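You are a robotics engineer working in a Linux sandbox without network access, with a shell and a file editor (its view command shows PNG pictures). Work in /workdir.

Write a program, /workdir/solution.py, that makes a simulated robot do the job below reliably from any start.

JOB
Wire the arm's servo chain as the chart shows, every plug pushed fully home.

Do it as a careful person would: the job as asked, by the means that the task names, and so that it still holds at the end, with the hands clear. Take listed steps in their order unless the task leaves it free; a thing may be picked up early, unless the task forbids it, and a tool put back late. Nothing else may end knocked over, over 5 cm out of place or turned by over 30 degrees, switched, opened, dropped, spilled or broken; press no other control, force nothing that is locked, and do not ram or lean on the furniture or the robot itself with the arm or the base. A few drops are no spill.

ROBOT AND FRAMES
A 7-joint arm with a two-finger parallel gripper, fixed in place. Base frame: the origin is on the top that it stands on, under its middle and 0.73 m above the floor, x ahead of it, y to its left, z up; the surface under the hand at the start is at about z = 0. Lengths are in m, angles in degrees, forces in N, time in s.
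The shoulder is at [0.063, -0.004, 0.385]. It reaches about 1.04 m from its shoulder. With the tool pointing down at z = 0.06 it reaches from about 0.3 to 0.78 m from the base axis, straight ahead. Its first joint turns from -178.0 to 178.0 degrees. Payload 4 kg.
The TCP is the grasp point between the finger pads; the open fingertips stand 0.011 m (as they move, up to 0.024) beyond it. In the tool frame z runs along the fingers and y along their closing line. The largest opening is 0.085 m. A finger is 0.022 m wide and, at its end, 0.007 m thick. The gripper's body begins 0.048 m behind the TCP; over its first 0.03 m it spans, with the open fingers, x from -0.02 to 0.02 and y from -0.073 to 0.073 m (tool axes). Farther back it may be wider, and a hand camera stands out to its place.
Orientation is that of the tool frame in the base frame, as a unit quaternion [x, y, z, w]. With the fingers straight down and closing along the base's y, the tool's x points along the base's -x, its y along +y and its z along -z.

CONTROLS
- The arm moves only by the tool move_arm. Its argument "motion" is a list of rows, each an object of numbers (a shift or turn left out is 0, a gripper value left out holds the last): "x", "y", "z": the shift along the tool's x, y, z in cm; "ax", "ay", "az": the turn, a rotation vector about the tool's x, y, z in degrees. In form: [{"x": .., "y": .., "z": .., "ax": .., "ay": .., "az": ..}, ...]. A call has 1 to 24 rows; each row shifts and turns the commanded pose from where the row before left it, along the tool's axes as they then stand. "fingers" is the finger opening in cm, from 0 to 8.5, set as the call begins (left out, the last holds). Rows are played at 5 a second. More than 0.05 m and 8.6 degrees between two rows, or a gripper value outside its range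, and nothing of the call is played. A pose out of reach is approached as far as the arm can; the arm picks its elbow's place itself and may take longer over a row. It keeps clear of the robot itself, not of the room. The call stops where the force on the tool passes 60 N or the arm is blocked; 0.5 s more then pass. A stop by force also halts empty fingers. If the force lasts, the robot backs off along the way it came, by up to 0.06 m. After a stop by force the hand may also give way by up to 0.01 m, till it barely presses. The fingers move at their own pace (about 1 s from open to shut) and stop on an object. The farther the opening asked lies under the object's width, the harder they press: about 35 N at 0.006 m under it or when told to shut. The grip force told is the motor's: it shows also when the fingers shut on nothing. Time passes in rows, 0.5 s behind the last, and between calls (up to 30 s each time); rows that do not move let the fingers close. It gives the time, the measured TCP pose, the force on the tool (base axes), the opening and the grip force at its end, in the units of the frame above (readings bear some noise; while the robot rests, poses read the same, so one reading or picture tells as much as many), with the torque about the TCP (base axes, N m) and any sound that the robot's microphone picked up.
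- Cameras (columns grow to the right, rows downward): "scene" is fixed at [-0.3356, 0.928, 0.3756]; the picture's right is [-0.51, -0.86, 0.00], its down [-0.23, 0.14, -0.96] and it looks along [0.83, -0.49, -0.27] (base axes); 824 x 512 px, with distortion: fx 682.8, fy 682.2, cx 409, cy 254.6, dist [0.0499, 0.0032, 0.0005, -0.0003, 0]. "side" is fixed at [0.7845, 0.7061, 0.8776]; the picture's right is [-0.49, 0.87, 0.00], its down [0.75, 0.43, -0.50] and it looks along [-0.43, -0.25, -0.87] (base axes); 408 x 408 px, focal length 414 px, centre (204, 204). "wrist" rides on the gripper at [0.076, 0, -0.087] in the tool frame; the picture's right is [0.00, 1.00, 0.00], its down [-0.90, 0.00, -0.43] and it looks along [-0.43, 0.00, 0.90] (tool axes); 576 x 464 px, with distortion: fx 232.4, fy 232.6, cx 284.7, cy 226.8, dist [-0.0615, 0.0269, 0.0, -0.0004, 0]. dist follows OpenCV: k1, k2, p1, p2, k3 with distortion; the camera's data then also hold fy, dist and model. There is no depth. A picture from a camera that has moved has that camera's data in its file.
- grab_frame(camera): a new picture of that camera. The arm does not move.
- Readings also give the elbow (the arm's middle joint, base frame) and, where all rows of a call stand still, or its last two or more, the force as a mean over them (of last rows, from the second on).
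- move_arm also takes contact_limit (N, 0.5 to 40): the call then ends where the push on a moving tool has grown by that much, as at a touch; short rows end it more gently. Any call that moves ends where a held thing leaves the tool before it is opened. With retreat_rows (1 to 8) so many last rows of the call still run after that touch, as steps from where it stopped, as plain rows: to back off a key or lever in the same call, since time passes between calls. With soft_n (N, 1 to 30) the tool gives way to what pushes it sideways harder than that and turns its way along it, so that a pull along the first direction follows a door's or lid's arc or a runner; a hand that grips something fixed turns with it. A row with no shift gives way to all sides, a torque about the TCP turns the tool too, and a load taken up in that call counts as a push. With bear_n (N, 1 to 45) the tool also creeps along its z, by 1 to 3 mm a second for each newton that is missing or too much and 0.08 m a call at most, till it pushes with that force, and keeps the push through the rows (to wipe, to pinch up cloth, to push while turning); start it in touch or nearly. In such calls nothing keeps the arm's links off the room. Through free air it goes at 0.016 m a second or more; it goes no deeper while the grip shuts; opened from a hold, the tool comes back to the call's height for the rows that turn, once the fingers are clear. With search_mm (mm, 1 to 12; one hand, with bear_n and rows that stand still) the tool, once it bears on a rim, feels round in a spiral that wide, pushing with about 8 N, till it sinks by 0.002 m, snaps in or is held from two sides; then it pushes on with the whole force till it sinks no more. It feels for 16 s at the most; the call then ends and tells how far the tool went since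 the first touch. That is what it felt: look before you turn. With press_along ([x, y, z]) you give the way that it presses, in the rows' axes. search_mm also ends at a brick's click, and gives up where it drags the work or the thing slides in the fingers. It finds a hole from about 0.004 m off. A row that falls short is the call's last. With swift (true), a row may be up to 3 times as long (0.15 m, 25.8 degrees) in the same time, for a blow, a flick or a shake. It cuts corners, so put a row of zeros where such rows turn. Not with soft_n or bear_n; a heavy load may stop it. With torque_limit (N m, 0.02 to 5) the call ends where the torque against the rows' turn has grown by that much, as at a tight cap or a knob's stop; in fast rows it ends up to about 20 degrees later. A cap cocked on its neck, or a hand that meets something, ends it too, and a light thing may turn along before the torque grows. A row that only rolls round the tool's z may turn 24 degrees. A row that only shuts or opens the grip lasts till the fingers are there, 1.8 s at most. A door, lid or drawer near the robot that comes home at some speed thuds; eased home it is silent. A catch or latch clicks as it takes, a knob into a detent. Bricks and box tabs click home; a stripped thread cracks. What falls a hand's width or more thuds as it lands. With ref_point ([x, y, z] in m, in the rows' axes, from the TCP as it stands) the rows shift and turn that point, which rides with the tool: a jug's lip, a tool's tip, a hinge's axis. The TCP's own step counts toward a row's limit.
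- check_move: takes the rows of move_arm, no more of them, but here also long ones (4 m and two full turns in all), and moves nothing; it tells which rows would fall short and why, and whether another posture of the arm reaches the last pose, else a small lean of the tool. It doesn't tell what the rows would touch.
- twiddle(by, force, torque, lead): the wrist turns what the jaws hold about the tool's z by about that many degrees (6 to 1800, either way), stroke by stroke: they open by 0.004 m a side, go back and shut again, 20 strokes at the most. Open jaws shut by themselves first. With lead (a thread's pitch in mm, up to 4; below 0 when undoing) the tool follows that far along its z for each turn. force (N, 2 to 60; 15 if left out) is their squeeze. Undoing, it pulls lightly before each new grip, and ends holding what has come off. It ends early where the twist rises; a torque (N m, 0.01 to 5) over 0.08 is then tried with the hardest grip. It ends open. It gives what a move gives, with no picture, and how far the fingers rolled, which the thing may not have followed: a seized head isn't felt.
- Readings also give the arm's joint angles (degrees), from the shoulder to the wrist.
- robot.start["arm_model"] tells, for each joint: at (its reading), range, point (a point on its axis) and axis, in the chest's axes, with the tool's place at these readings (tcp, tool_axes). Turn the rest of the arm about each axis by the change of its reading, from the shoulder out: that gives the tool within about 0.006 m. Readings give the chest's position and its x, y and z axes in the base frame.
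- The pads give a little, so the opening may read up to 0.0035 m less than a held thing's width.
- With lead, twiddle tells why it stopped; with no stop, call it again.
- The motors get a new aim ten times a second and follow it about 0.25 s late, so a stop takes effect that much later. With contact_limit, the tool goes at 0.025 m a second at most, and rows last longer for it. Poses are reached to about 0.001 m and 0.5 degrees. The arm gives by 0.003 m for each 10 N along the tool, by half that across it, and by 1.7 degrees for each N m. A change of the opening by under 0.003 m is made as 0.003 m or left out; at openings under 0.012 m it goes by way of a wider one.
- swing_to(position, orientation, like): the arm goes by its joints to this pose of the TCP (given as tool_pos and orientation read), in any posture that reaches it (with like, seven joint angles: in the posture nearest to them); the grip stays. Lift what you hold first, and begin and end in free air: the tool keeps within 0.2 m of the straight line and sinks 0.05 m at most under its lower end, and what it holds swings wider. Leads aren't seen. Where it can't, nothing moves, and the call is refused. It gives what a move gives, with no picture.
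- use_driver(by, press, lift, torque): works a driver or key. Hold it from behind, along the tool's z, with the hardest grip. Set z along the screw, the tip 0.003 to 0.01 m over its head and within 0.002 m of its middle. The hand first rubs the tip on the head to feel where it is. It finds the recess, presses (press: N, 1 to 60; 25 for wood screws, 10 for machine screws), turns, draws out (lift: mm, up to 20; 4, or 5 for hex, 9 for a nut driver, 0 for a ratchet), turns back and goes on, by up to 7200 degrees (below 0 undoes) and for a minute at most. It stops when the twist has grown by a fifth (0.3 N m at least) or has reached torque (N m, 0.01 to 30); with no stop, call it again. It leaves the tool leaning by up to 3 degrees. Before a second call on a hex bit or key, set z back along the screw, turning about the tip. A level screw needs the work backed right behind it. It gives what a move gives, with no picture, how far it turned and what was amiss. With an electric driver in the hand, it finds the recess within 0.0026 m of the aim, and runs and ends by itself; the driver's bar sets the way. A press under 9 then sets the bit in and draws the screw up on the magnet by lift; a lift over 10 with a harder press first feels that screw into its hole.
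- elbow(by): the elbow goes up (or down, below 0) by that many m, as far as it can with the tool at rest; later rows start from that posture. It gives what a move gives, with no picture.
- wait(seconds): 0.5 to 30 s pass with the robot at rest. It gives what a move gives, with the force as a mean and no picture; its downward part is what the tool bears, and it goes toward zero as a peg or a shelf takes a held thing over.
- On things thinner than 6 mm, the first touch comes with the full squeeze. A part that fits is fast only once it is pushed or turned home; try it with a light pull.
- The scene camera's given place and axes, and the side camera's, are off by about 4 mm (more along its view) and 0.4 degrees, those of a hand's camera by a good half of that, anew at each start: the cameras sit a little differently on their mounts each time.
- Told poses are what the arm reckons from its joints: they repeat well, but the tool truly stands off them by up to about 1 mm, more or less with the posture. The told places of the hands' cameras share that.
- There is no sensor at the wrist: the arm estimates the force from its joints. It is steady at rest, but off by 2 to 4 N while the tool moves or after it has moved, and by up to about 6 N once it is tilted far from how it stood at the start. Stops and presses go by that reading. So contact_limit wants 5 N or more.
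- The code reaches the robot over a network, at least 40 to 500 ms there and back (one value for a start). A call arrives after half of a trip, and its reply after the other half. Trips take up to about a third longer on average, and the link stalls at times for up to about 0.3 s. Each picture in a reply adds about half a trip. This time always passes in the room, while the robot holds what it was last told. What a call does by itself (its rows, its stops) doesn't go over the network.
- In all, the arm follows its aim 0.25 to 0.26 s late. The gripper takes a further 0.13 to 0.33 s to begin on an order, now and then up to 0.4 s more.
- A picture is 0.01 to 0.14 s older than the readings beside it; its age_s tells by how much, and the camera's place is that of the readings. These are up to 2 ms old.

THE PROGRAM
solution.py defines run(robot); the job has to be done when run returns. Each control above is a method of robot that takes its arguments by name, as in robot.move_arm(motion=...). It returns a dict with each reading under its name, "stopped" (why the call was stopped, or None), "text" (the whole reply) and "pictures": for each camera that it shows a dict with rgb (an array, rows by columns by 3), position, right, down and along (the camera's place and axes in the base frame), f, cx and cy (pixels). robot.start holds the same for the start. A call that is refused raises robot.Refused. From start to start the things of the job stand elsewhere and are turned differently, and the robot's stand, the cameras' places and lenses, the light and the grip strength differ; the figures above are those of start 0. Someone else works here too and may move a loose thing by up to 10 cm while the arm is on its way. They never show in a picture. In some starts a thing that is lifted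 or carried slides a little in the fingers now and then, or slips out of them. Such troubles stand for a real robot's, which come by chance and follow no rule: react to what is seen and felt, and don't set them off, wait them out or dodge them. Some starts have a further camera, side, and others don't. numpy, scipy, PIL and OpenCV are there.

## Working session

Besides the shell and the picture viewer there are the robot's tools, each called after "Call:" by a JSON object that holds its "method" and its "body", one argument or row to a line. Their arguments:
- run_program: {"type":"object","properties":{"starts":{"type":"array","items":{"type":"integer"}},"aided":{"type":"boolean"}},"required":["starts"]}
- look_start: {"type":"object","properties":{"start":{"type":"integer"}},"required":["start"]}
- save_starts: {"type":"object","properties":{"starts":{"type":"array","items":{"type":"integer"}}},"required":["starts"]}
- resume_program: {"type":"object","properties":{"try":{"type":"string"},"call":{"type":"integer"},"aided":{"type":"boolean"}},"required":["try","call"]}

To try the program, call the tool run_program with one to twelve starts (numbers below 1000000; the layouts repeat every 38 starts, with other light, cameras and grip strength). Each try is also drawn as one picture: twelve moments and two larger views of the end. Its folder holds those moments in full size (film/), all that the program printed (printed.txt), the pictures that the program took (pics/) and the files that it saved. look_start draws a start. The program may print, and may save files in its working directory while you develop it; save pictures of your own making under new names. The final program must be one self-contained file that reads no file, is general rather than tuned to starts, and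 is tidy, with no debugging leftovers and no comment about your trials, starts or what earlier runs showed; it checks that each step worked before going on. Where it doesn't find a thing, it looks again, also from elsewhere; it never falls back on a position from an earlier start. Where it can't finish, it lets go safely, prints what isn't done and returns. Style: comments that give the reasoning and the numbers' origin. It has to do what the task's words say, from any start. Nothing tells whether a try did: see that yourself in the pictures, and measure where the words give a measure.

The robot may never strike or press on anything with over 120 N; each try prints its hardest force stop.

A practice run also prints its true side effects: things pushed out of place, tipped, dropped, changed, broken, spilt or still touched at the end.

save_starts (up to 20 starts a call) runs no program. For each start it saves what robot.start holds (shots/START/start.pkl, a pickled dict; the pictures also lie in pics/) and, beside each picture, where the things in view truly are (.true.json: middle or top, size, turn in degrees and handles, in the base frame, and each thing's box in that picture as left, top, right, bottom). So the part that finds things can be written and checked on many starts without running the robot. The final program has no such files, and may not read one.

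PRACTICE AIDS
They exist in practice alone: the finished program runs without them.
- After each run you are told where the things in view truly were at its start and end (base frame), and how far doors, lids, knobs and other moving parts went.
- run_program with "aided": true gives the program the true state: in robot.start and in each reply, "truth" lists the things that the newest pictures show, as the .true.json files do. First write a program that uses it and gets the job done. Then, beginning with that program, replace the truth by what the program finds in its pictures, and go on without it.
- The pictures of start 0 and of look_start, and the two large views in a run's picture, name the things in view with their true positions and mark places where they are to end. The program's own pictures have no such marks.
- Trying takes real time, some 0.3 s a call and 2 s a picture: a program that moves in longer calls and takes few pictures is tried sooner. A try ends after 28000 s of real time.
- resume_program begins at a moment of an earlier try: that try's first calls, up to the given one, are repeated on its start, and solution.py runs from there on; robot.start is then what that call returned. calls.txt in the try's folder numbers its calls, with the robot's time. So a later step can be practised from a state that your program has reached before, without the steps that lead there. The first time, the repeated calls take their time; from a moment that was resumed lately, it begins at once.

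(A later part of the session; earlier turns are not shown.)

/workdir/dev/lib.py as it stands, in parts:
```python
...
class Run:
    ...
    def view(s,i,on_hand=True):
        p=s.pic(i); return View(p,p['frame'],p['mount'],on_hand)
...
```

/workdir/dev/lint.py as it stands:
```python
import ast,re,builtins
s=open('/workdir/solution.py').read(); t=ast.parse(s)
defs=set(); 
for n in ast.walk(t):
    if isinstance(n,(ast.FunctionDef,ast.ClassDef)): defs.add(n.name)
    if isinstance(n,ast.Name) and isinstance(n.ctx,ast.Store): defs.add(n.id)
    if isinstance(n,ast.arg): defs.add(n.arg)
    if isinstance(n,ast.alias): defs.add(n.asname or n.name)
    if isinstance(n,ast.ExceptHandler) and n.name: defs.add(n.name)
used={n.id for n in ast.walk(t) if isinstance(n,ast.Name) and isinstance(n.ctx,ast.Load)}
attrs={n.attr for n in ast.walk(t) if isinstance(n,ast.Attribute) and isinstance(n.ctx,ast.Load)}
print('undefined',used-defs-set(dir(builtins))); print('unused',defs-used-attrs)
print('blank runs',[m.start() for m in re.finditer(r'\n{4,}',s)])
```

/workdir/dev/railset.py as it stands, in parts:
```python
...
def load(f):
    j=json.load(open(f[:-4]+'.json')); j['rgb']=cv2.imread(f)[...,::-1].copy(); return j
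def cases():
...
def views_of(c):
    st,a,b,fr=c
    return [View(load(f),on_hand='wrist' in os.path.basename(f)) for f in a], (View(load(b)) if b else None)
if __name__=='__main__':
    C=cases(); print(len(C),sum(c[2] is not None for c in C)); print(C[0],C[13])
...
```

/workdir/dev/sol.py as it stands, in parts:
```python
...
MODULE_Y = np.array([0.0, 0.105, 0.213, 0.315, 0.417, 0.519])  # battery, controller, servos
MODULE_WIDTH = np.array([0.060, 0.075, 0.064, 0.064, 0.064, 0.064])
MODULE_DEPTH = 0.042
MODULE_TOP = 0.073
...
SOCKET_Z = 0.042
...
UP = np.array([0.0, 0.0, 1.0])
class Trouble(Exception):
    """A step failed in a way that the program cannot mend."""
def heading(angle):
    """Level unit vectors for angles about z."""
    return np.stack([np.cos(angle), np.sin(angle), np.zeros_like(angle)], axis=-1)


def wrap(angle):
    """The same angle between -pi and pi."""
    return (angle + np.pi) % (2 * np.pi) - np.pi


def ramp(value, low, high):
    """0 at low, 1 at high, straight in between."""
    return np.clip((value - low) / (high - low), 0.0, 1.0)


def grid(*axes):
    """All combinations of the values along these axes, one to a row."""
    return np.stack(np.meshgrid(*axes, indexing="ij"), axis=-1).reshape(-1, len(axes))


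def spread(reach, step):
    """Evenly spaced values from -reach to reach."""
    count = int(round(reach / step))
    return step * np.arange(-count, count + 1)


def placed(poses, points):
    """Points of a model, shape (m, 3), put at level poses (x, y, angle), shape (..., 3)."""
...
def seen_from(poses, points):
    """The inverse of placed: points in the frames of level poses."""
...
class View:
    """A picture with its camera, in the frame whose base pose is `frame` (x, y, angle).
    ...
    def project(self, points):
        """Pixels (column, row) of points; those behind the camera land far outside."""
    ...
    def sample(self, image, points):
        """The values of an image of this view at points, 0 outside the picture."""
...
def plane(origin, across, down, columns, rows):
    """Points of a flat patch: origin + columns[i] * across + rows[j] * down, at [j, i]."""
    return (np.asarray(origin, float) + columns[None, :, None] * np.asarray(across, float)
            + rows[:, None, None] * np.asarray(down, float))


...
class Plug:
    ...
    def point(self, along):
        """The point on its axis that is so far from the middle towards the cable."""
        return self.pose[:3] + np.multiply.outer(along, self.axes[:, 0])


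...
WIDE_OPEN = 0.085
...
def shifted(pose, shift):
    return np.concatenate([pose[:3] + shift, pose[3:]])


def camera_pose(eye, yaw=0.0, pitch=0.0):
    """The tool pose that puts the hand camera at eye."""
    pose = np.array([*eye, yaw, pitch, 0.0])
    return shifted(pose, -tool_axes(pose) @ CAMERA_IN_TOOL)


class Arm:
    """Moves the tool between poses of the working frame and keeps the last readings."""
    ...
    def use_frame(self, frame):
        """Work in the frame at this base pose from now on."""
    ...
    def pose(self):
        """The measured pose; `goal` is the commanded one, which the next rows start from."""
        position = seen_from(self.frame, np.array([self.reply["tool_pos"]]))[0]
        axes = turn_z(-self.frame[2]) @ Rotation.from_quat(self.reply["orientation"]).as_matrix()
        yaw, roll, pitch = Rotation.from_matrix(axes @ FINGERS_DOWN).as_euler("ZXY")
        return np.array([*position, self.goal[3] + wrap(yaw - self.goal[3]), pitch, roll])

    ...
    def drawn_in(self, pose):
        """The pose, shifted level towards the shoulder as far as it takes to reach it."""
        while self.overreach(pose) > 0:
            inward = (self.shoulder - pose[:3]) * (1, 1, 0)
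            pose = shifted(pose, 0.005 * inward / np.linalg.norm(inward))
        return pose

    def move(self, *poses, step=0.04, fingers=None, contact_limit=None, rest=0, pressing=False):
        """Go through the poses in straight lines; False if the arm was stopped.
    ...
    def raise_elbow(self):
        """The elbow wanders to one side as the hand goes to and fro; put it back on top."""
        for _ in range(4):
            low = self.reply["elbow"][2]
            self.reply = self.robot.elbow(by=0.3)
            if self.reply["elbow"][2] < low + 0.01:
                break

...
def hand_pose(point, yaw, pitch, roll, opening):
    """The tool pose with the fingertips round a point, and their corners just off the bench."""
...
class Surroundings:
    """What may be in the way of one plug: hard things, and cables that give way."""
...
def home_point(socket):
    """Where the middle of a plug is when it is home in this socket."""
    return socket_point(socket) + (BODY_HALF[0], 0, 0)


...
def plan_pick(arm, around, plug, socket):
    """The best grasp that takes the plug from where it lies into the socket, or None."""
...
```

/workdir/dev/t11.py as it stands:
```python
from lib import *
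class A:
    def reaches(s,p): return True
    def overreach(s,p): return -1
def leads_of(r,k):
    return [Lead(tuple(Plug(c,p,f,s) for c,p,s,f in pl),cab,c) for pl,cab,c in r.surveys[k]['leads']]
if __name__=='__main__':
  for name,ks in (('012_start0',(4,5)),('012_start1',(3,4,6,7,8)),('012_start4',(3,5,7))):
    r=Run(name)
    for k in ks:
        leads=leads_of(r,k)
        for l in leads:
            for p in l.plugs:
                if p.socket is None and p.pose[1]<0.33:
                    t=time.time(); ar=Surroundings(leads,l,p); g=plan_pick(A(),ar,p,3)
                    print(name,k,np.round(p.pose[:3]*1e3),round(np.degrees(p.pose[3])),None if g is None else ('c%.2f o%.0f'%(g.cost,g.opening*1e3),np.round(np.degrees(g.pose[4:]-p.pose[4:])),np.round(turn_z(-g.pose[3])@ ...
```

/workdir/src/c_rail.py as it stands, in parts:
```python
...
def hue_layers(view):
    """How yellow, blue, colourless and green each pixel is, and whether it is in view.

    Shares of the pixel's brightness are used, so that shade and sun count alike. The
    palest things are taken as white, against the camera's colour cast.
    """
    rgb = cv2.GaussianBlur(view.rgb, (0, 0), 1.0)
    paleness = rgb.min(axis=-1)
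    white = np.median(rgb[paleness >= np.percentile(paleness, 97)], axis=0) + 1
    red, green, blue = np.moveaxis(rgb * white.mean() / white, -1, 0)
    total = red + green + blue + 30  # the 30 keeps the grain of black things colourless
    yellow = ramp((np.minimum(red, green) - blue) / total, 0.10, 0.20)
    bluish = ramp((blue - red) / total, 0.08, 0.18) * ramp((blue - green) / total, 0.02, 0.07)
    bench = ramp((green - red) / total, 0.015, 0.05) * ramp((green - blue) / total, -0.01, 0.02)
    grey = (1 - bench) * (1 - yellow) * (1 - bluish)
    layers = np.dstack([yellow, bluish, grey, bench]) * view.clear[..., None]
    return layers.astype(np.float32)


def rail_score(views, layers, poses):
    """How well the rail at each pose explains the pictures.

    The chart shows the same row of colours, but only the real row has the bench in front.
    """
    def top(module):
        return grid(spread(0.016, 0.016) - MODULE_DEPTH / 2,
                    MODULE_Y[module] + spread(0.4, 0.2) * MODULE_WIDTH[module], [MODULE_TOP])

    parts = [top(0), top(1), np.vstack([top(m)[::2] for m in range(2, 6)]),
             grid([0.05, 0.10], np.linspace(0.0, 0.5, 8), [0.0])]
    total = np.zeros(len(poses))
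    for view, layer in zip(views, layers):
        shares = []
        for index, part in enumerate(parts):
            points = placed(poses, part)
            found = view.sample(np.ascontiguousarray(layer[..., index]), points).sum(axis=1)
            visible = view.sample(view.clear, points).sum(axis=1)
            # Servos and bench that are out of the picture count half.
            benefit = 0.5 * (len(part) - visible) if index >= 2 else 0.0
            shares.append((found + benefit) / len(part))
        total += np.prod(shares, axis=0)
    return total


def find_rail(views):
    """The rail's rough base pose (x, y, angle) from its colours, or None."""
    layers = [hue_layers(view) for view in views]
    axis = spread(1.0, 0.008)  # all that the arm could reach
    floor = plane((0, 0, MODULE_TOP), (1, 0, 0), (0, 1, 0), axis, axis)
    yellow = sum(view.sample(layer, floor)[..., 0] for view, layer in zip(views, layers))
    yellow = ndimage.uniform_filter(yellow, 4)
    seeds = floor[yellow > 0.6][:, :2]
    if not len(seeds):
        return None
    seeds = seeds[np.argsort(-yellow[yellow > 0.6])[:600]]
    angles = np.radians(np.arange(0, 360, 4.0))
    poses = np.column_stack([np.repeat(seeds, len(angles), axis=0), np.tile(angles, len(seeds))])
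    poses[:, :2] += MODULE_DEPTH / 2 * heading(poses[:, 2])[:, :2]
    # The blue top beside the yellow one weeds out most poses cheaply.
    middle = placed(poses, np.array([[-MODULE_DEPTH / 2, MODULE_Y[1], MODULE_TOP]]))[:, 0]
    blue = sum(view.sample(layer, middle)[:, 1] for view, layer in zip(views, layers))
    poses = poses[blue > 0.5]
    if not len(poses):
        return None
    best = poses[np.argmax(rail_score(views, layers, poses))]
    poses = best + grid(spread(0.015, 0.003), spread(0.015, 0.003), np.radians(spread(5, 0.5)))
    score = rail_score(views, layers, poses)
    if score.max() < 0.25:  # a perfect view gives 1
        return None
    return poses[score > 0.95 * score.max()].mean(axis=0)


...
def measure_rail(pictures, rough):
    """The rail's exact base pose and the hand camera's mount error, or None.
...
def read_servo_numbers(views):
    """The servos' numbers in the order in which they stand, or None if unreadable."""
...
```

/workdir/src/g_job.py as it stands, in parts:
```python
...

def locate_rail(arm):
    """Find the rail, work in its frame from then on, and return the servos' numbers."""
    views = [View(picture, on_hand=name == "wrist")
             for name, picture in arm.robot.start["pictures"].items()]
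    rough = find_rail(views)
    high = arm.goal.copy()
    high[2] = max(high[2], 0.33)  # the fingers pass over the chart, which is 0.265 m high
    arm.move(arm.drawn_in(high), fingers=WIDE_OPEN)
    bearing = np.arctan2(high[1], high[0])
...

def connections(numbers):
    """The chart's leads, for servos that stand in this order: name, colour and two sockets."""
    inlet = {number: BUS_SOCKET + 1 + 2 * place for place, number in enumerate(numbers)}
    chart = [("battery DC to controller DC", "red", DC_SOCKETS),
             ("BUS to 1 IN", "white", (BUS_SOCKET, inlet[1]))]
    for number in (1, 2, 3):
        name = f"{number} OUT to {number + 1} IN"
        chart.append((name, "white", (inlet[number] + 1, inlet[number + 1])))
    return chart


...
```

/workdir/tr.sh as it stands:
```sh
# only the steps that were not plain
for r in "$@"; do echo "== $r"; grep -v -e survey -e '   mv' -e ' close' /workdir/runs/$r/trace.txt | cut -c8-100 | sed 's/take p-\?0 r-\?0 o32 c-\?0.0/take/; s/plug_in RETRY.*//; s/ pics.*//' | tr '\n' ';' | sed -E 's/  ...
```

```bash
cd /workdir; cp -r src dev/src_v29; python - <<'EOF'
p='src/c_rail.py'; s=open(p).read()
s=s.replace('''    yellow = ramp((np.minimum(red, green) - blue) / total, 0.10, 0.20)
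''','''    # The battery's top has 0.12 to 0.25 by the glare on it, the bench up to 0.05.
    yellow = ramp((np.minimum(red, green) - blue) / total, 0.06, 0.12)
''')
s=s.replace('''    grey = (1 - bench) * (1 - yellow) * (1 - bluish)
''','''    bench *= 1 - yellow
    grey = (1 - bench) * (1 - yellow) * (1 - bluish)
''')
open(p,'w').write(s)
EOF
cd dev; cat > t39.py <<'EOF'
from railset import *
from multiprocessing import Pool
def allposes(views,layers):
    axis = spread(1.0, 0.008)
    floor = plane((0, 0, MODULE_TOP), (1, 0, 0), (0, 1, 0), axis, axis)
    yellow = sum(view.sample(layer, floor)[..., 0] for view, layer in zip(views, layers))
    yellow = ndimage.uniform_filter(yellow, 4)
    seeds = floor[yellow > 0.6][:, :2]
    seeds = seeds[np.argsort(-yellow[yellow > 0.6])[:3000]]
    angles = np.radians(np.arange(0, 360, 4.0))
    poses = np.column_stack([np.repeat(seeds, len(angles), axis=0), np.tile(angles, len(seeds))])
    poses[:, :2] += MODULE_DEPTH / 2 * heading(poses[:, 2])[:, :2]
    middle = placed(poses, np.array([[-MODULE_DEPTH / 2, MODULE_Y[1], MODULE_TOP]]))[:, 0]
    blue = sum(view.sample(layer, middle)[:, 1] for view, layer in zip(views, layers))
    return poses[blue > 0.5],(yellow>0.6).sum()
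def one(c):
    vs,ov=views_of(c); res=[]
    for sel in (vs,[v for v in vs if v.rgb.shape[0]!=408],[ov] if ov else None):
        if sel is None: res+=[np.nan]*5; continue
        L=[hue_layers(v) for v in sel]; P,n=allposes(sel,L); s=rail_score(sel,L,P)
        near=(np.linalg.norm(P[:,:2]-c[3][:2],axis=1)<0.08)&(np.abs(wrap(P[:,2]-c[3][2]))<0.2)
        f=find_rail(sel)
        res+=[s[near].max(initial=0),s[~near].max(initial=0),n]+([np.linalg.norm(f[:2]-c[3][:2])*1e3,abs(np.degrees(wrap(f[2]-c[3][2])))] if f is not None else [-1,-1])
    return [c[0]]+res
if __name__=='__main__':
    with Pool(2) as p: R=np.array(p.map(one,cases()))
    np.set_printoptions(suppress=True,linewidth=200)
    print(len(R),'all: true false n err ang | no side | overview'); print(np.round(np.nanpercentile(R[:,1:],[0,3,10,50,90,97,100],axis=0),2))
    bad=(R[:,1]<2*R[:,2])|(R[:,6]<2*R[:,7])|(R[:,11]<2*R[:,12])|(R[:,[4,9,14]]>70).any(1)
    print(np.round(R[bad],2))
EOF
time python t39.py
```

```text
105 all: true false n err ang | no side | overview
[[   0.51    0.27  212.      0.66    0.      0.29    0.26  121.      0.69    0.01    0.57    0.15   42.      0.18    0.02]
 [   0.85    0.37  296.44    1.3     0.02    0.58    0.3   153.08    1.51    0.06    0.6     0.17   47.98    1.04    0.04]
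 [   0.98    0.53  347.6     2.24    0.1     0.65    0.35  203.2     2.87    0.14    0.66    0.2    50.      1.83    0.09]
 [   1.54    0.77  583.      5.71    0.58    0.95    0.54  408.      8.27    0.53    0.81    0.29   78.      4.94    0.51]
 [   2.01    1.07  847.     17.23    1.56    1.32    0.71  630.     43.62    2.51    0.89    0.42  181.4    10.94    1.33]
 [   2.24    1.2  1249.8    35.75    3.2     1.66    0.79  769.32   59.17    7.95    0.93    0.46  185.08   14.24    1.71]
 [   2.43    1.38 3618.     62.82    5.67    1.72    0.85 1153.     80.81   16.35    0.96    0.47  192.     15.87    2.5 ]]
[[   0.      1.62    0.8  ...   53.     10.16    0.02]
 [   1.      1.6     0.77 ...   57.      8.12    0.38]
 [   3.      1.65    1.09 ...  182.      7.7     0.08]
 ...
 [1037.      2.02    1.38 ...     nan     nan     nan]
 [1038.      1.09    0.86 ...     nan     nan     nan]
 [1040.      1.79    1.17 ...     nan     nan     nan]]
real	1m30.402s
user	2m38.264s
sys	0m7.816s
```

```bash
cd /workdir; python - <<'EOF'
p='src/c_rail.py'; s=open(p).read()
a=s.index("def rail_score"); b=s.index("def find_rail")
s=s[:a]+'''def rail_score(views, layers, poses):
    """How well the rail at each pose explains the pictures; up to 1 for each.

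    The chart shows the same row of colours, but only the real row has the bench in front
    of it over its whole length.
    """
    def block(module):
        return grid(spread(0.016, 0.016) - MODULE_DEPTH / 2,
                    MODULE_Y[module] + spread(0.4, 0.2) * MODULE_WIDTH[module],
                    [SOCKET_Z, MODULE_TOP])

    # The points of each hue, and the share of them below which a pose counts for nothing.
    parts = [(block(0), 0.3), (block(1), 0.3), (np.vstack([block(m)[::5] for m in range(2, 6)]), 0.5),
             (grid([0.04, 0.09, 0.14], np.linspace(0.0, 0.5, 8), [0.0]), 0.45)]
    total = np.zeros(len(poses))
    for view, layer in zip(views, layers):
        shares = []
        for index, (part, least) in enumerate(parts):
            points = placed(poses, part)
            found = view.sample(np.ascontiguousarray(layer[..., index]), points).sum(axis=1)
            visible = view.sample(view.clear, points).sum(axis=1)
            # Servos and bench that are out of the picture count half.
            benefit = 0.5 * (len(part) - visible) if index >= 2 else 0.0
            shares.append(ramp((found + benefit) / len(part), least, 0.9))
        total += np.prod(shares, axis=0)
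    return total


'''+s[b:]
open(p,'w').write(s)
EOF
cd dev; sed -i 's/np.set_printoptions(suppress=True,linewidth=200)/np.set_printoptions(suppress=True,linewidth=200,threshold=9999)/; s/print(np.round(R\[bad\],2))/print(bad.sum()); print(np.round(R[bad][:14],2))/' t39.py; time python t39.py
```

```text
105 all: true false n err ang | no side | overview
[[   0.33    0.06  212.      0.16    0.01    0.1     0.01  121.     -1.     -1.      0.61    0.03   42.      0.43    0.03]
 [   0.64    0.15  296.44    1.23    0.14    0.32    0.1   153.08    1.95    0.01    0.62    0.03   47.98    2.23    0.19]
 [   0.91    0.23  347.6     2.49    0.25    0.48    0.14  203.2     2.72    0.1     0.65    0.04   50.      3.45    0.28]
 [   1.52    0.38  583.      6.63    0.86    0.95    0.28  408.      8.22    0.69    0.81    0.13   78.      6.2     0.85]
 [   2.19    0.7   847.     14.45    3.      1.46    0.49  630.     34.83    2.75    1.      0.31  181.4     9.7     1.86]
 [   2.56    0.88 1249.8    17.7     3.67    1.8     0.55  769.32   57.19    4.18    1.      0.5   185.08   11.8     2.47]
 [   2.85    1.16 3618.     21.17    5.68    1.96    0.7  1153.     74.85    6.6     1.      0.62  192.     13.87    2.79]]
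26
[[  3.     1.53   0.68 484.     8.98   1.21   0.84   0.54 371.    15.16   0.61   1.     0.47 182.     0.76   1.15]
 [  9.     1.02   0.18 493.     2.44   0.76   0.13   0.09 381.    -1.    -1.     0.77   0.04  50.     6.2    0.94]
 [ 17.     0.63   0.4  707.     7.73   5.05   0.43   0.32 630.    37.96   0.52   0.62   0.28 164.     4.67   0.48]
 [ 19.     2.85   0.89 476.     6.4    0.61   1.93   0.49 307.     7.06   0.56   1.     0.54 165.     4.31   0.8 ]
 [ 26.     0.98   0.54 828.    11.01   3.67   0.74   0.54 608.    58.66   2.73   1.     0.31  58.     8.6    0.32]
 [ 27.     2.04   0.91 362.     6.72   0.27   1.34   0.7  275.     4.46   0.03   0.95   0.3  177.     8.58   0.39]
 [ 31.     0.49   0.37 583.    21.17   1.71   0.26   0.28 408.    74.85   2.77   0.98   0.5  185.     6.48   0.85]
 [ 32.     1.54   0.34 620.     2.57   0.4    0.67   0.34 465.     5.48   0.86   1.     0.17  50.     4.68   0.33]
 [ 54.     1.09   0.34 495.    19.56   3.03   0.37   0.19 295.    29.2    0.03   0.83   0.05  67.     6.29   2.57]
 [ 69.     2.72   1.16 520.     5.28   0.42   1.82   0.65 339.     4.87   0.21   1.     0.62 167.     5.56   1.15]
 [ 72.     1.26   0.56 626.    17.6    2.51   0.47   0.25 473.    21.36   1.31   0.79   0.23 144.     7.34   0.56]
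 [ 75.     1.06   0.45 719.     4.32   0.09   0.67   0.35 527.    43.53   4.24   0.81   0.22  52.     6.93   0.99]
 [118.     1.59   0.54 795.     7.88   0.26   0.65   0.4  659.     8.4    0.16   0.94   0.08 173.     4.28   1.14]
 [151.     0.72   0.36 702.     4.08   1.54   0.51   0.36 489.    68.78   2.08   0.88   0.26  57.     6.63   1.29]]
real	2m2.454s
user	3m31.729s
sys	0m13.760s
```

```bash
cd /workdir/dev; cat > t40.py <<'EOF'
from t39 import *
C={c[0]:c for c in cases()}; ims=[]
for st,which in ((69,2),(19,2),(31,1),(26,1),(9,1),(17,1)):
    c=C[st]; vs,ov=views_of(c); sel=[ov] if which==2 else [v for v in vs if v.rgb.shape[0]!=408]
    L=[hue_layers(v) for v in sel]; P,n=allposes(sel,L); s=rail_score(sel,L,P)
    near=(np.linalg.norm(P[:,:2]-c[3][:2],axis=1)<0.08)&(np.abs(wrap(P[:,2]-c[3][2]))<0.2)
    f=P[np.argmax(s*~near)]
    print(st,np.round(seen_from(c[3],np.array([[*f[:2],0]]))[0,:2]*1e3),round(np.degrees(wrap(f[2]-c[3][2]))),[np.round(rail_score([v],[l],np.array([f,c[3]])),2) for v,l in zip(sel,L)])
    for v,l in zip(sel,L):
        a=v.rgb[...,::-1].astype(np.uint8).copy()
        for pose,col in((f,(0,0,255)),(c[3],(255,255,0))):
            for q in v.project(placed(pose,np.vstack([grid([-0.021],MODULE_Y,[0.073]),grid([0.09],np.linspace(0,.5,8),[0.])]))):
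                if abs(q).max()<2000: cv2.circle(a,tuple(q.round().astype(int)),4,col,-1)
        ims.append(cv2.resize(a,(480,340)))
while len(ims)%4: ims.append(ims[0]*0)
cv2.imwrite('/workdir/m.png',np.vstack([np.hstack(ims[i:i+4]) for i in range(0,len(ims),4)]))
EOF
python t40.py
```

```text
69 [9. 8.] 12 [array([0.62, 0.94])]
19 [14. 10.] 12 [array([0.54, 1.  ])]
31 [41. 69.] 4 [array([0.28, 0.  ]), array([0., 0.])]
26 [50. 69.] 2 [array([0.54, 0.22]), array([0., 0.])]
9 [42. 56.] 14 [array([0.09, 0.02]), array([0., 0.])]
17 [-1. 15.] -12 [array([0.32, 0.  ]), array([0. , 0.3])]
```

View /workdir/m.png

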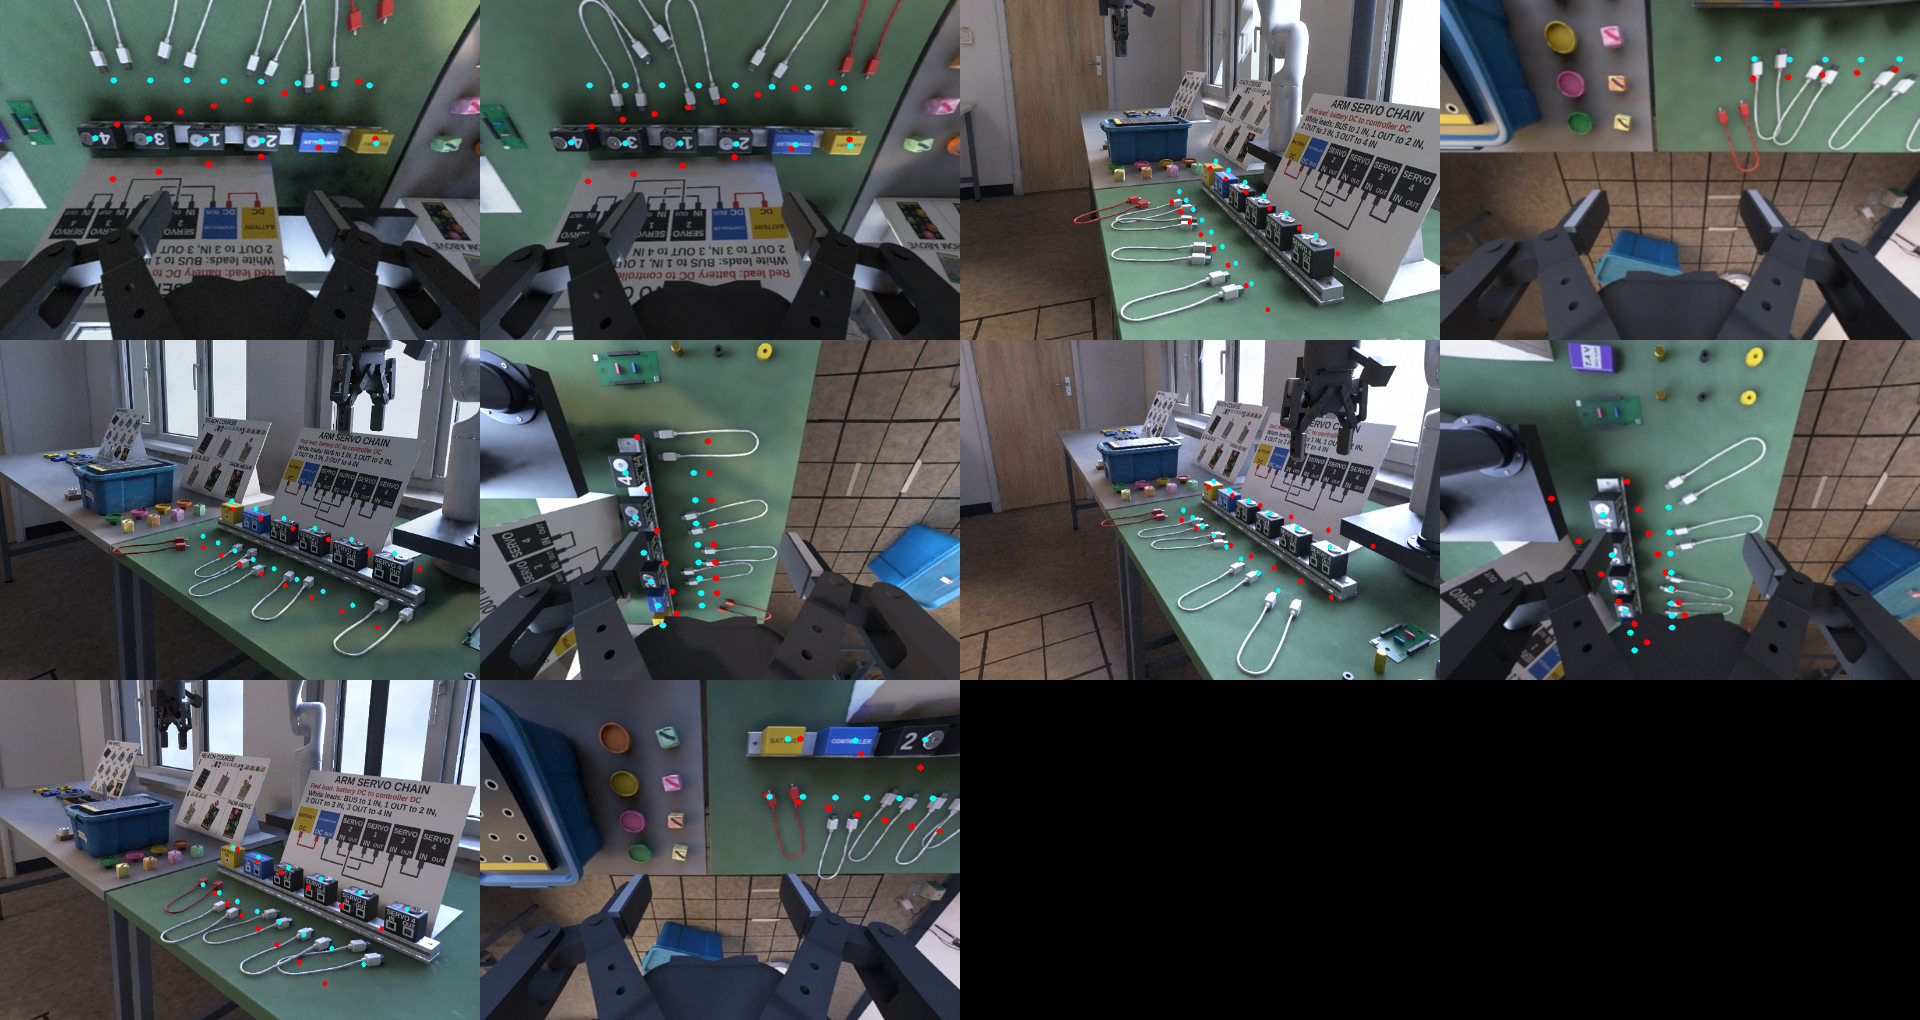

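```bash
cd /workdir/dev; sed -i 's/axis=1)<0.08)&(np.abs(wrap(P\[:,2\]-c\[3\]\[2\]))<0.2)/axis=1)<0.13)\&(np.abs(wrap(P[:,2]-c[3][2]))<0.45)/' t39.py; python t39.py; cat > t41.py <<'EOF'
from t39 import *
r=Run('030_start153'); true=np.array([0.595,0.315,np.pi/2])
for i in range(0,len(r.files)):
    v=View(r.pic(i)); L=[hue_layers(v)]; P,n=allposes([v],L)
    if not len(P): continue
    s=rail_score([v],L,P); near=(np.linalg.norm(P[:,:2]-true[:2],axis=1)<0.13)&(np.abs(wrap(P[:,2]-true[2]))<0.45)
    if v.position[2]>0.35: print(i,np.round(v.position,2),round(s[near].max(initial=0),2),round(s[~near].max(initial=0),2),find_rail([v]))
EOF
python t41.py
```

```text
105 all: true false n err ang | no side | overview
[[   0.33    0.    212.      0.16    0.01    0.1     0.    121.     -1.     -1.      0.61    0.     42.      0.43    0.03]
 [   0.64    0.01  296.44    1.23    0.14    0.32    0.    153.08    1.95    0.01    0.62    0.01   47.98    2.23    0.19]
 [   0.91    0.02  347.6     2.49    0.25    0.48    0.01  203.2     2.72    0.1     0.65    0.02   50.      3.45    0.28]
 [   1.52    0.07  583.      6.63    0.86    0.95    0.05  408.      8.22    0.69    0.81    0.05   78.      6.2     0.85]
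 [   2.19    0.18  847.     14.45    3.      1.46    0.11  630.     34.83    2.75    1.      0.1   181.4     9.7     1.86]
 [   2.56    0.25 1249.8    17.7     3.67    1.8     0.25  769.32   57.19    4.18    1.      0.14  185.08   11.8     2.47]
 [   2.85    0.4  3618.     21.17    5.68    1.96    0.4  1153.     74.85    6.6     1.      0.15  192.     13.87    2.79]]
3
[[ 31.     0.49   0.02 583.    21.17   1.71   0.28   0.01 408.    74.85   2.77   0.98   0.02 185.     6.48   0.85]
 [ 54.     1.09   0.19 495.    19.56   3.03   0.37   0.19 295.    29.2    0.03   0.83   0.05  67.     6.29   2.57]
 [153.     0.63   0.25 490.    10.27   1.14   0.39   0.25 403.    52.     1.28   0.75   0.04 175.     6.06   0.36]]
0 [0.39 0.42 0.41] 0.75 0.04 [0.58876711 0.31398721 1.57661409]Traceback (most recent call last):
  File "/workdir/dev/t41.py", line 4, in <module>
    v=View(r.pic(i)); L=[hue_layers(v)]; P,n=allposes([v],L)
                                             ~~~~~~~~^^^^^^^
  File "/workdir/dev/t39.py", line 14, in allposes
    blue = sum(view.sample(layer, middle)[:, 1] for view, layer in zip(views, layers))
  File "/workdir/dev/t39.py", line 14, in <genexpr>
    blue = sum(view.sample(layer, middle)[:, 1] for view, layer in zip(views, layers))
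               ~~~~~~~~~~~^^^^^^^^^^^^^^^
  File "/workdir/dev/sol.py", line 153, in sample
    values = cv2.remap(image, flat, None, cv2.INTER_LINEAR)
cv2.error: OpenCV(4.12.0) /io/opencv/modules/imgproc/src/imgwarp.cpp:1703: error: (-215:Assertion failed) !_map1.empty() in function 'remap'
```

```bash
cd /workdir; python - <<'EOF'
p='src/c_rail.py'; s=open(p).read()
s=s.replace('''    parts = [(block(0), 0.3), (block(1), 0.3), (np.vstack([block(m)[::5] for m in range(2, 6)]), 0.5),
             (grid([0.04, 0.09, 0.14], np.linspace(0.0, 0.5, 8), [0.0]), 0.45)]
''','''    parts = [(block(0), 0.3), (block(1), 0.3),
             (np.vstack([block(module)[::5] for module in range(2, 6)]), 0.5),
             (grid([0.04, 0.09, 0.14], np.linspace(0.0, 0.5, 8), [0.0]), 0.45)]
''')
s=s.replace('''def find_rail(views):
    """The rail's rough base pose (x, y, angle) from its colours, or None."""''','''def find_rail(views, least):
    """The rail's rough base pose (x, y, angle) from its colours; None if it scores too little."""''')
s=s.replace("[:600]]","[:1500]]")
s=s.replace("    if score.max() < 0.25:  # a perfect view gives 1\n","    if score.max() < least:\n")
open(p,'w').write(s)

p='src/g_job.py'; s=open(p).read()
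a=s.index("def locate_rail"); b=s.index("def connections")
s=s[:a]+'''def read_rail(arm, rough, side):
    """Measure the rail from near by and work in its frame; the servos' numbers, or None."""
    arm.use_frame(rough)
    pictures = []
    for along, yaw in zip(np.linspace(0.06, 0.46, 5), side * np.radians([30, -30, 0, 30, -30])):
        # From 0.21 m, half way between above and in front.
        eye = (0, along, SOCKET_Z) + 0.21 * np.sqrt(0.5) * (heading(yaw) + UP)
        arm.move(arm.drawn_in(camera_pose(eye, yaw, np.radians(25))))
        pictures.append(arm.picture())
    measured = measure_rail(pictures, rough)
    if measured is None:
        return None
    arm.use_frame(measured[0])
    arm.mount = measured[1]
    return read_servo_numbers([View(picture, *measured) for picture in pictures])


def locate_rail(arm):
    """Find the rail, looking all round if need be, and return the servos' numbers."""
    views = [View(picture, on_hand=name == "wrist")
             for name, picture in arm.robot.start["pictures"].items()]
    bearing, yaw = np.arctan2(arm.goal[1], arm.goal[0]), arm.goal[3]
    for attempt, swing in enumerate(np.radians([0, 0, 45, -45, -90, 90])):
        # At 0.33 m the fingers pass over the chart, which is 0.265 m high.
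        high = shifted(arm.goal, max(0.33 - arm.goal[2], 0.0) * UP)
        arm.move(arm.drawn_in(high), fingers=WIDE_OPEN)
        if attempt:
            arm.use_frame(np.zeros(3))
            arm.move(np.array([*(0.5 * heading(bearing + swing) + 0.4 * UP), yaw + swing, 0, 0]))
            views.append(View(arm.picture()))
        guess = find_rail(views, least=0.15)
        if guess is None:
            continue
        # The hand comes down only once a picture of the whole rail from above bears the
        # guess out. There the rail scores 0.6 or more, and the chart 0.15 at the most.
        side = (-1) ** attempt
        arm.use_frame(guess)
        arm.move(arm.drawn_in(camera_pose((0.09, 0.18 + 0.07 * side, 0.41))))
        arm.raise_elbow()
        views.append(View(arm.picture()))
        rough = find_rail(views[-1:], least=0.4)
        numbers = None if rough is None else read_rail(arm, rough, side)
        if numbers is not None:
            return numbers
    raise Trouble("the rail's sockets or the servos' numbers could not be made out")


'''+s[b:]
open(p,'w').write(s)
EOF
sh mk.sh; python dev/lint.py; awk 'length>100' src/*.py; sh tr.sh 030_start157 030_start159 030_start145 030_start128 030_start129 030_start136 030_start150 030_start122 030_start152 030_start143 030_start151 | cut -c1-300
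```

```text
undefined {'EXPERIMENT'}
unused {'_', '__init__'}
blank runs []
== 030_start157
 take p0 r0 o20 c0.2 w3.2; SWUNG (230.8 103.5 27.5|46 0 0) (273.7 43.1 27.5|11 0 0); take p0 r0 o20 c0.1 w3.2; SWUNG (256.1 382.3 24.0|46 0 0) (247.6 353.6 24.0|36 0 0);
1<-(147 14 8|11); take p0 r0 o22 c0.5 w16.0; home;
9<-(222 500 8|-34); take p0 r8 o32 c0.3 w16.8; shifted to (211.9 478.3 188.7|-34 -0 8);
== 030_start159

9<-(55 592 8|-38); take p15 r8 o32 c0.6 w16.9; shifted to (78.0 545.8 183.8|-38 15 8);
== 030_start145
 take p0 r0 o20 c0.0 w3.3; SWUNG (288.9 174.5 24.0|-86 0 0) (293.9 219.5 24.0|-71 0 0);
== 030_start128

9<-(183 499 8|12); take p-6 r0 o32 c0.9 w16.0; home;
1<-(147 45 8|37); take p0 r0 o32 c1.1 w16.4; blocked8; SQ-0.5; home;
2<-(48 137 11|-18);
5<-(65 174 8|-24); take p0 r0 o32 c0.3 w16.0 e-0,-16,12; home;
== 030_start129
 take p0 r0 o20 c0.1 w3.1; SWUNG (296.9 421.3 24.0|-27 0 0) (298.0 407.2 24.0|-32 0 0);
0<-(100 26 8|15); take p-15 r-15 o32 c0.9 w16.8; shifted to (61.3 58.1 180.5|15 -15 -15);
1<-(80 68 8|15); take p0 r-8 o32 c0.4 w16.3; home;
0<-(66 8 8|29); take p0 r-15 o32 c0.8 w16.8; shifted to (56.1 52.5 184.7|29 0 -15);
0<-(62 35 8|29); take p15 r-15 o32 c0.9 w16.8; shifted to (91.2 97.7 180.3|29 15 -15);
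0<-(63 34 8|33); take p15 r-15 o32 c0.9 w16.8; shifted to (87.4 98.9 180.6|33 15 -15);
0<-(65 33 8|34); take p15 r-15 o32 c0.9 w16.8; shifted to (88.1 98.9 180.4|35 15 -15);
0<-(69 32 8|36); take p15 r-15 o32 c0.9 w17.3; shifted to (89.6 98.0 180.7|36 15 -15);
0<-(72 29 8|38); take p6 r-15 o26 c1.9 w17.3; stuck3; home;
== 030_start136
 take p0 r0 o20 c0.2 w3.2; SWUNG (189.5 441.5 24.0|29 0 0) (187.4 385.8 24.0|4 0 0);
5<-(108 190 8|-27); take p0 r0 o32 c0.3 w16.0 e16,0,0; home;
== 030_start150

4<-(88 346 8|-41); take p0 r0 o32 c0.3 w16.0 e-8,14,12; home;
9<-(88 578 8|-47); take p0 r8 o32 c0.3 w16.8; shifted to (73.2 559.8 188.6|-47 -0 8);
== 030_start122

7<-(72 449 8|-35); take p0 r0 o26 c0.5 w15.9 e8,14,12; stuck6; home;
5<-(105 199 8|-11); take p0 r0 o26 c0.9 w15.9 e24,-0,0; home;
== 030_start152
 take p0 r0 o20 c0.0 w3.2; SWUNG (306.4 418.7 24.0|-81 0 0) (278.8 317.6 24.0|-116 0 0);
7<-(138 463 8|-69); take w15.9; stuck6; home;
== 030_start143
 take p0 r0 o20 c0.2 w3.2; SWUNG (237.9 250.4 24.0|13 0 0) (230.6 224.2 24.0|3 0 0);
1<-(111 176 8|-13); take p0 r0 o20 c0.6 w2.8; shifted to (156.3 169.3 190.1|-6 -0 0);
0<-(177 14 8|35); take p0 r-15 o26 c1.2 w16.4; home;
1<-(112 150 8|-18); take p0 r0 o20 c0.5 w2.8; shifted to (145.4 137.9 190.1|-30 0 0);
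1<-(94 86 8|-46); take w16.0; shifted to (96.1 83.4 190.1|-46 0 -0);
== 030_start151

0<-(159 -31 8|73); take p6 r0 o32 c0.1 w15.8; home;
```

```bash
cd /workdir/dev; python top.py 030_start157 0 1 2 3 030_start152 0 1 030_start145 0 1 030_start129 1 9 030_start143 1 8; grep -v '   mv' ../runs/030_start129/trace.txt | sed -n '1,200p' | grep -E 'survey|next' | cut -c1-90 | tr '\n' ';' | sed 's/pics[^;]*//g; s/  */ /g' ; echo; grep -v '   mv' ../runs/030_start143/trace.txt | grep -E 'survey|next' | cut -c1-90 | tr '\n' ';' | sed 's/pics[^;]*//g; s/  */ /g'
```

```text
 39.5 survey 0 ; 92.6 survey 1 ; 92.6 next 3<-(97 242 8|-25); 154.9 survey 2 ; 154.9 next 6<-(110 291 8|-53); 215.9 survey 3 ; 215.9 next 4<-(142 377 8|-7); 282.3 survey 4 ; 282.3 next 7<-(119 406 8|-53); 340.7 survey 5 ; 340.7 next 9<-(69 491 8|-14); 399.4 survey 6 ; 399.4 next 8<-(54 443 8|8); 457.0 survey 7 ; 457.0 next 5<-(120 183 8|-28); 519.8 survey 8 ; 519.8 next 2<-(73 158 8|41); 579.0 survey 9 ; 579.0 next 0<-(100 26 8|15); 629.7 survey 10 ; 629.7 next 1<-(80 68 8|15); 691.2 survey 11 ; 691.2 next 0<-(66 8 8|29); 744.5 survey 12 ; 744.5 next 0<-(62 35 8|29); 794.4 survey 13 ; 794.4 next 0<-(63 34 8|33); 845.9 survey 14 ; 845.9 next 0<-(65 33 8|34); 900.0 survey 15 ; 900.0 next 0<-(69 32 8|36); 953.0 survey 16 ; 953.0 next 0<-(72 29 8|38);1020.4 survey 17 ;1270.7 survey 18 ;
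 33.5 survey 0 ; 86.2 survey 1 ; 86.2 next 9<-(46 445 8|6); 146.0 survey 2 ; 146.0 next 8<-(49 398 8|23); 203.9 survey 3 ; 203.9 next 3<-(88 253 8|7); 266.8 survey 4 ; 266.8 next 6<-(85 301 8|-26); 325.6 survey 5 ; 325.6 next 4<-(144 338 8|-20); 389.0 survey 6 ; 389.0 next 7<-(151 384 8|-73); 450.0 survey 7 ; 450.0 next 5<-(103 119 8|-16); 515.5 survey 8 ; 515.5 next 2<-(82 72 8|43); 571.2 survey 9 ; 571.2 next 1<-(111 176 8|-13); 628.1 survey 10 ; 628.1 next 0<-(177 14 8|35); 691.5 survey 11 ; 691.5 next 1<-(112 150 8|-18); 748.4 survey 12 ; 748.4 next 1<-(94 86 8|-46); 799.2 survey 13 ; 799.2 next 1<-(77 70 8|-43); 858.3 survey 14 ;1101.9 survey 15 ;
```

View /workdir/m.png

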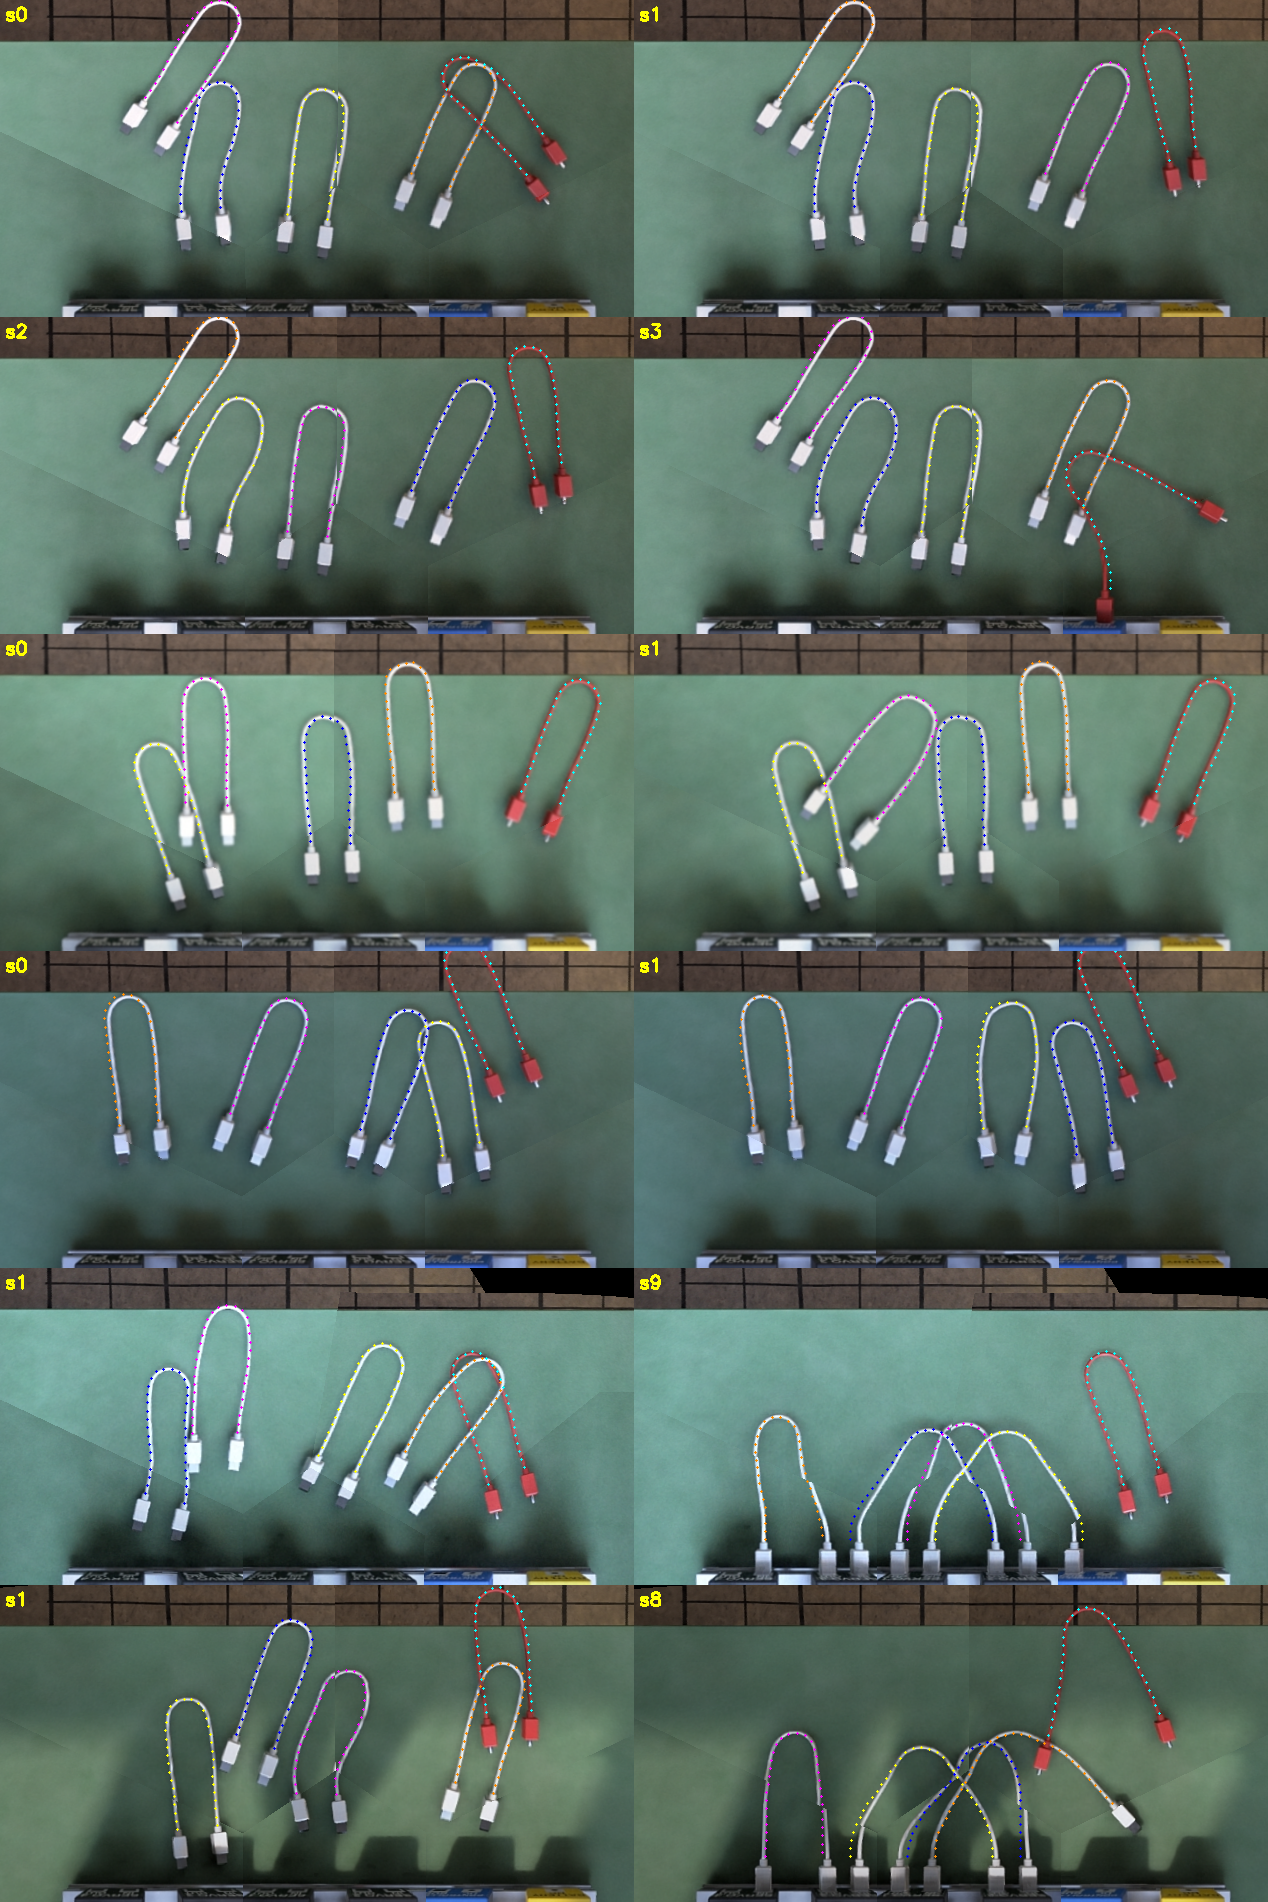

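```bash
cd /workdir/dev; cat > t42.py <<'EOF'
from t11 import *
class R: start=pickle.load(open('../shots/15/start.pkl','rb'))
r=Run('030_start129'); arm=Arm(R); arm.use_frame(r.L['pics'][-1]['frame'])
print(arm.shoulder,arm.hand_length,arm.stretch)
for k in (9,10,11,12,16):
    L=leads_of(r,k); P=[p for l in L for p in l.plugs]
    p=min((p for p in P if p.colour=='red'),key=lambda p:p.pose[1])
    print(k,np.round(p.pose[:3]*1e3),round(np.degrees(p.pose[3])),[round(1e3*arm.overreach(hand_pose(p.point(0.004),p.pose[3],0,np.radians(ro),0.026))) for ro in (0,-8,-15,-22,-30)],
      'seat',[round(1e3*arm.overreach(hand_pose(home_point(0)+(0.044,0,0),0,0,np.radians(ro),0.0))) for ro in (0,-6,-12,-18,-24)])
    g=plan_pick(arm,Surroundings(P,L,p),p,0); print('   ',g and (np.round(np.degrees(g.pose[4:])),g.opening,round(g.cost,2)))
EOF
python t42.py; grep -E 'take' ../runs/0{22_start15,26_start15,27_start53}/trace.txt | grep -v ' r-\?0 ' | cut -c9-90
```

```text
[-0.36050221  0.69228789  0.3849    ] 0.3095004038769578 0.723143550774586
9 [100.  26.   8.] 15 [90, 47, 11, -24, -59] seat [85, 56, 27, 0, -26]
    None
10 [70. 10.  8.] 16 [86, 42, 5, -30, -67] seat [85, 56, 27, 0, -26]
    None
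11 [66.  8.  8.] 29 [85, 39, 0, -38, -77] seat [85, 56, 27, 0, -26]
    None
12 [62. 35.  8.] 29 [60, 14, -25, -62, -101] seat [85, 56, 27, 0, -26]
    None
16 [72. 29.  8.] 38 [70, 24, -15, -53, -92] seat [85, 56, 27, 0, -26]
    (array([  6., -15.]), 0.026, np.float64(1.91))
022_start15/trace.txt: 577.1  take p-6 r-8 o32 c0.8 w16.3
022_start15/trace.txt: 644.6  take p-15 r-15 o43 c1.2 w17.3
022_start15/trace.txt: 706.4  take p15 r-15 o32 c0.9 w16.8
022_start15/trace.txt: 763.6  take p15 r-15 o32 c0.9 w16.8
022_start15/trace.txt: 809.0  take p6 r-15 o26 c1.5 w17.3
026_start15/trace.txt: 391.8  take p-6 r-8 o32 c0.5 w16.1
026_start15/trace.txt: 444.0  take p-15 r-15 o43 c1.3 w16.8
026_start15/trace.txt: 489.5  take p0 r-15 o20 c1.0 w2.8
026_start15/trace.txt: 535.2  take p0 r-15 o20 c1.0 w2.8
026_start15/trace.txt: 579.3  take p0 r-15 o20 c1.0 w2.8
026_start15/trace.txt: 729.0  take p0 r-15 o20 c1.0 w2.8
026_start15/trace.txt: 777.3  take p15 r-15 o32 c0.9 w16.8
026_start15/trace.txt: 823.4  take p6 r-15 o26 c2.2 w16.8
026_start15/trace.txt: 885.3 take RETRY the fingers did not close on the lead alon
027_start53/trace.txt: 542.7  take p-15 r-15 o32 c0.9 w16.7
027_start53/trace.txt: 595.5  take p0 r-8 o32 c0.4 w16.5
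027_start53/trace.txt: 659.7  take p0 r-15 o26 c2.3 w15.9
027_start53/trace.txt: 721.1  take p0 r-6 o26 c0.2 w16.5
```

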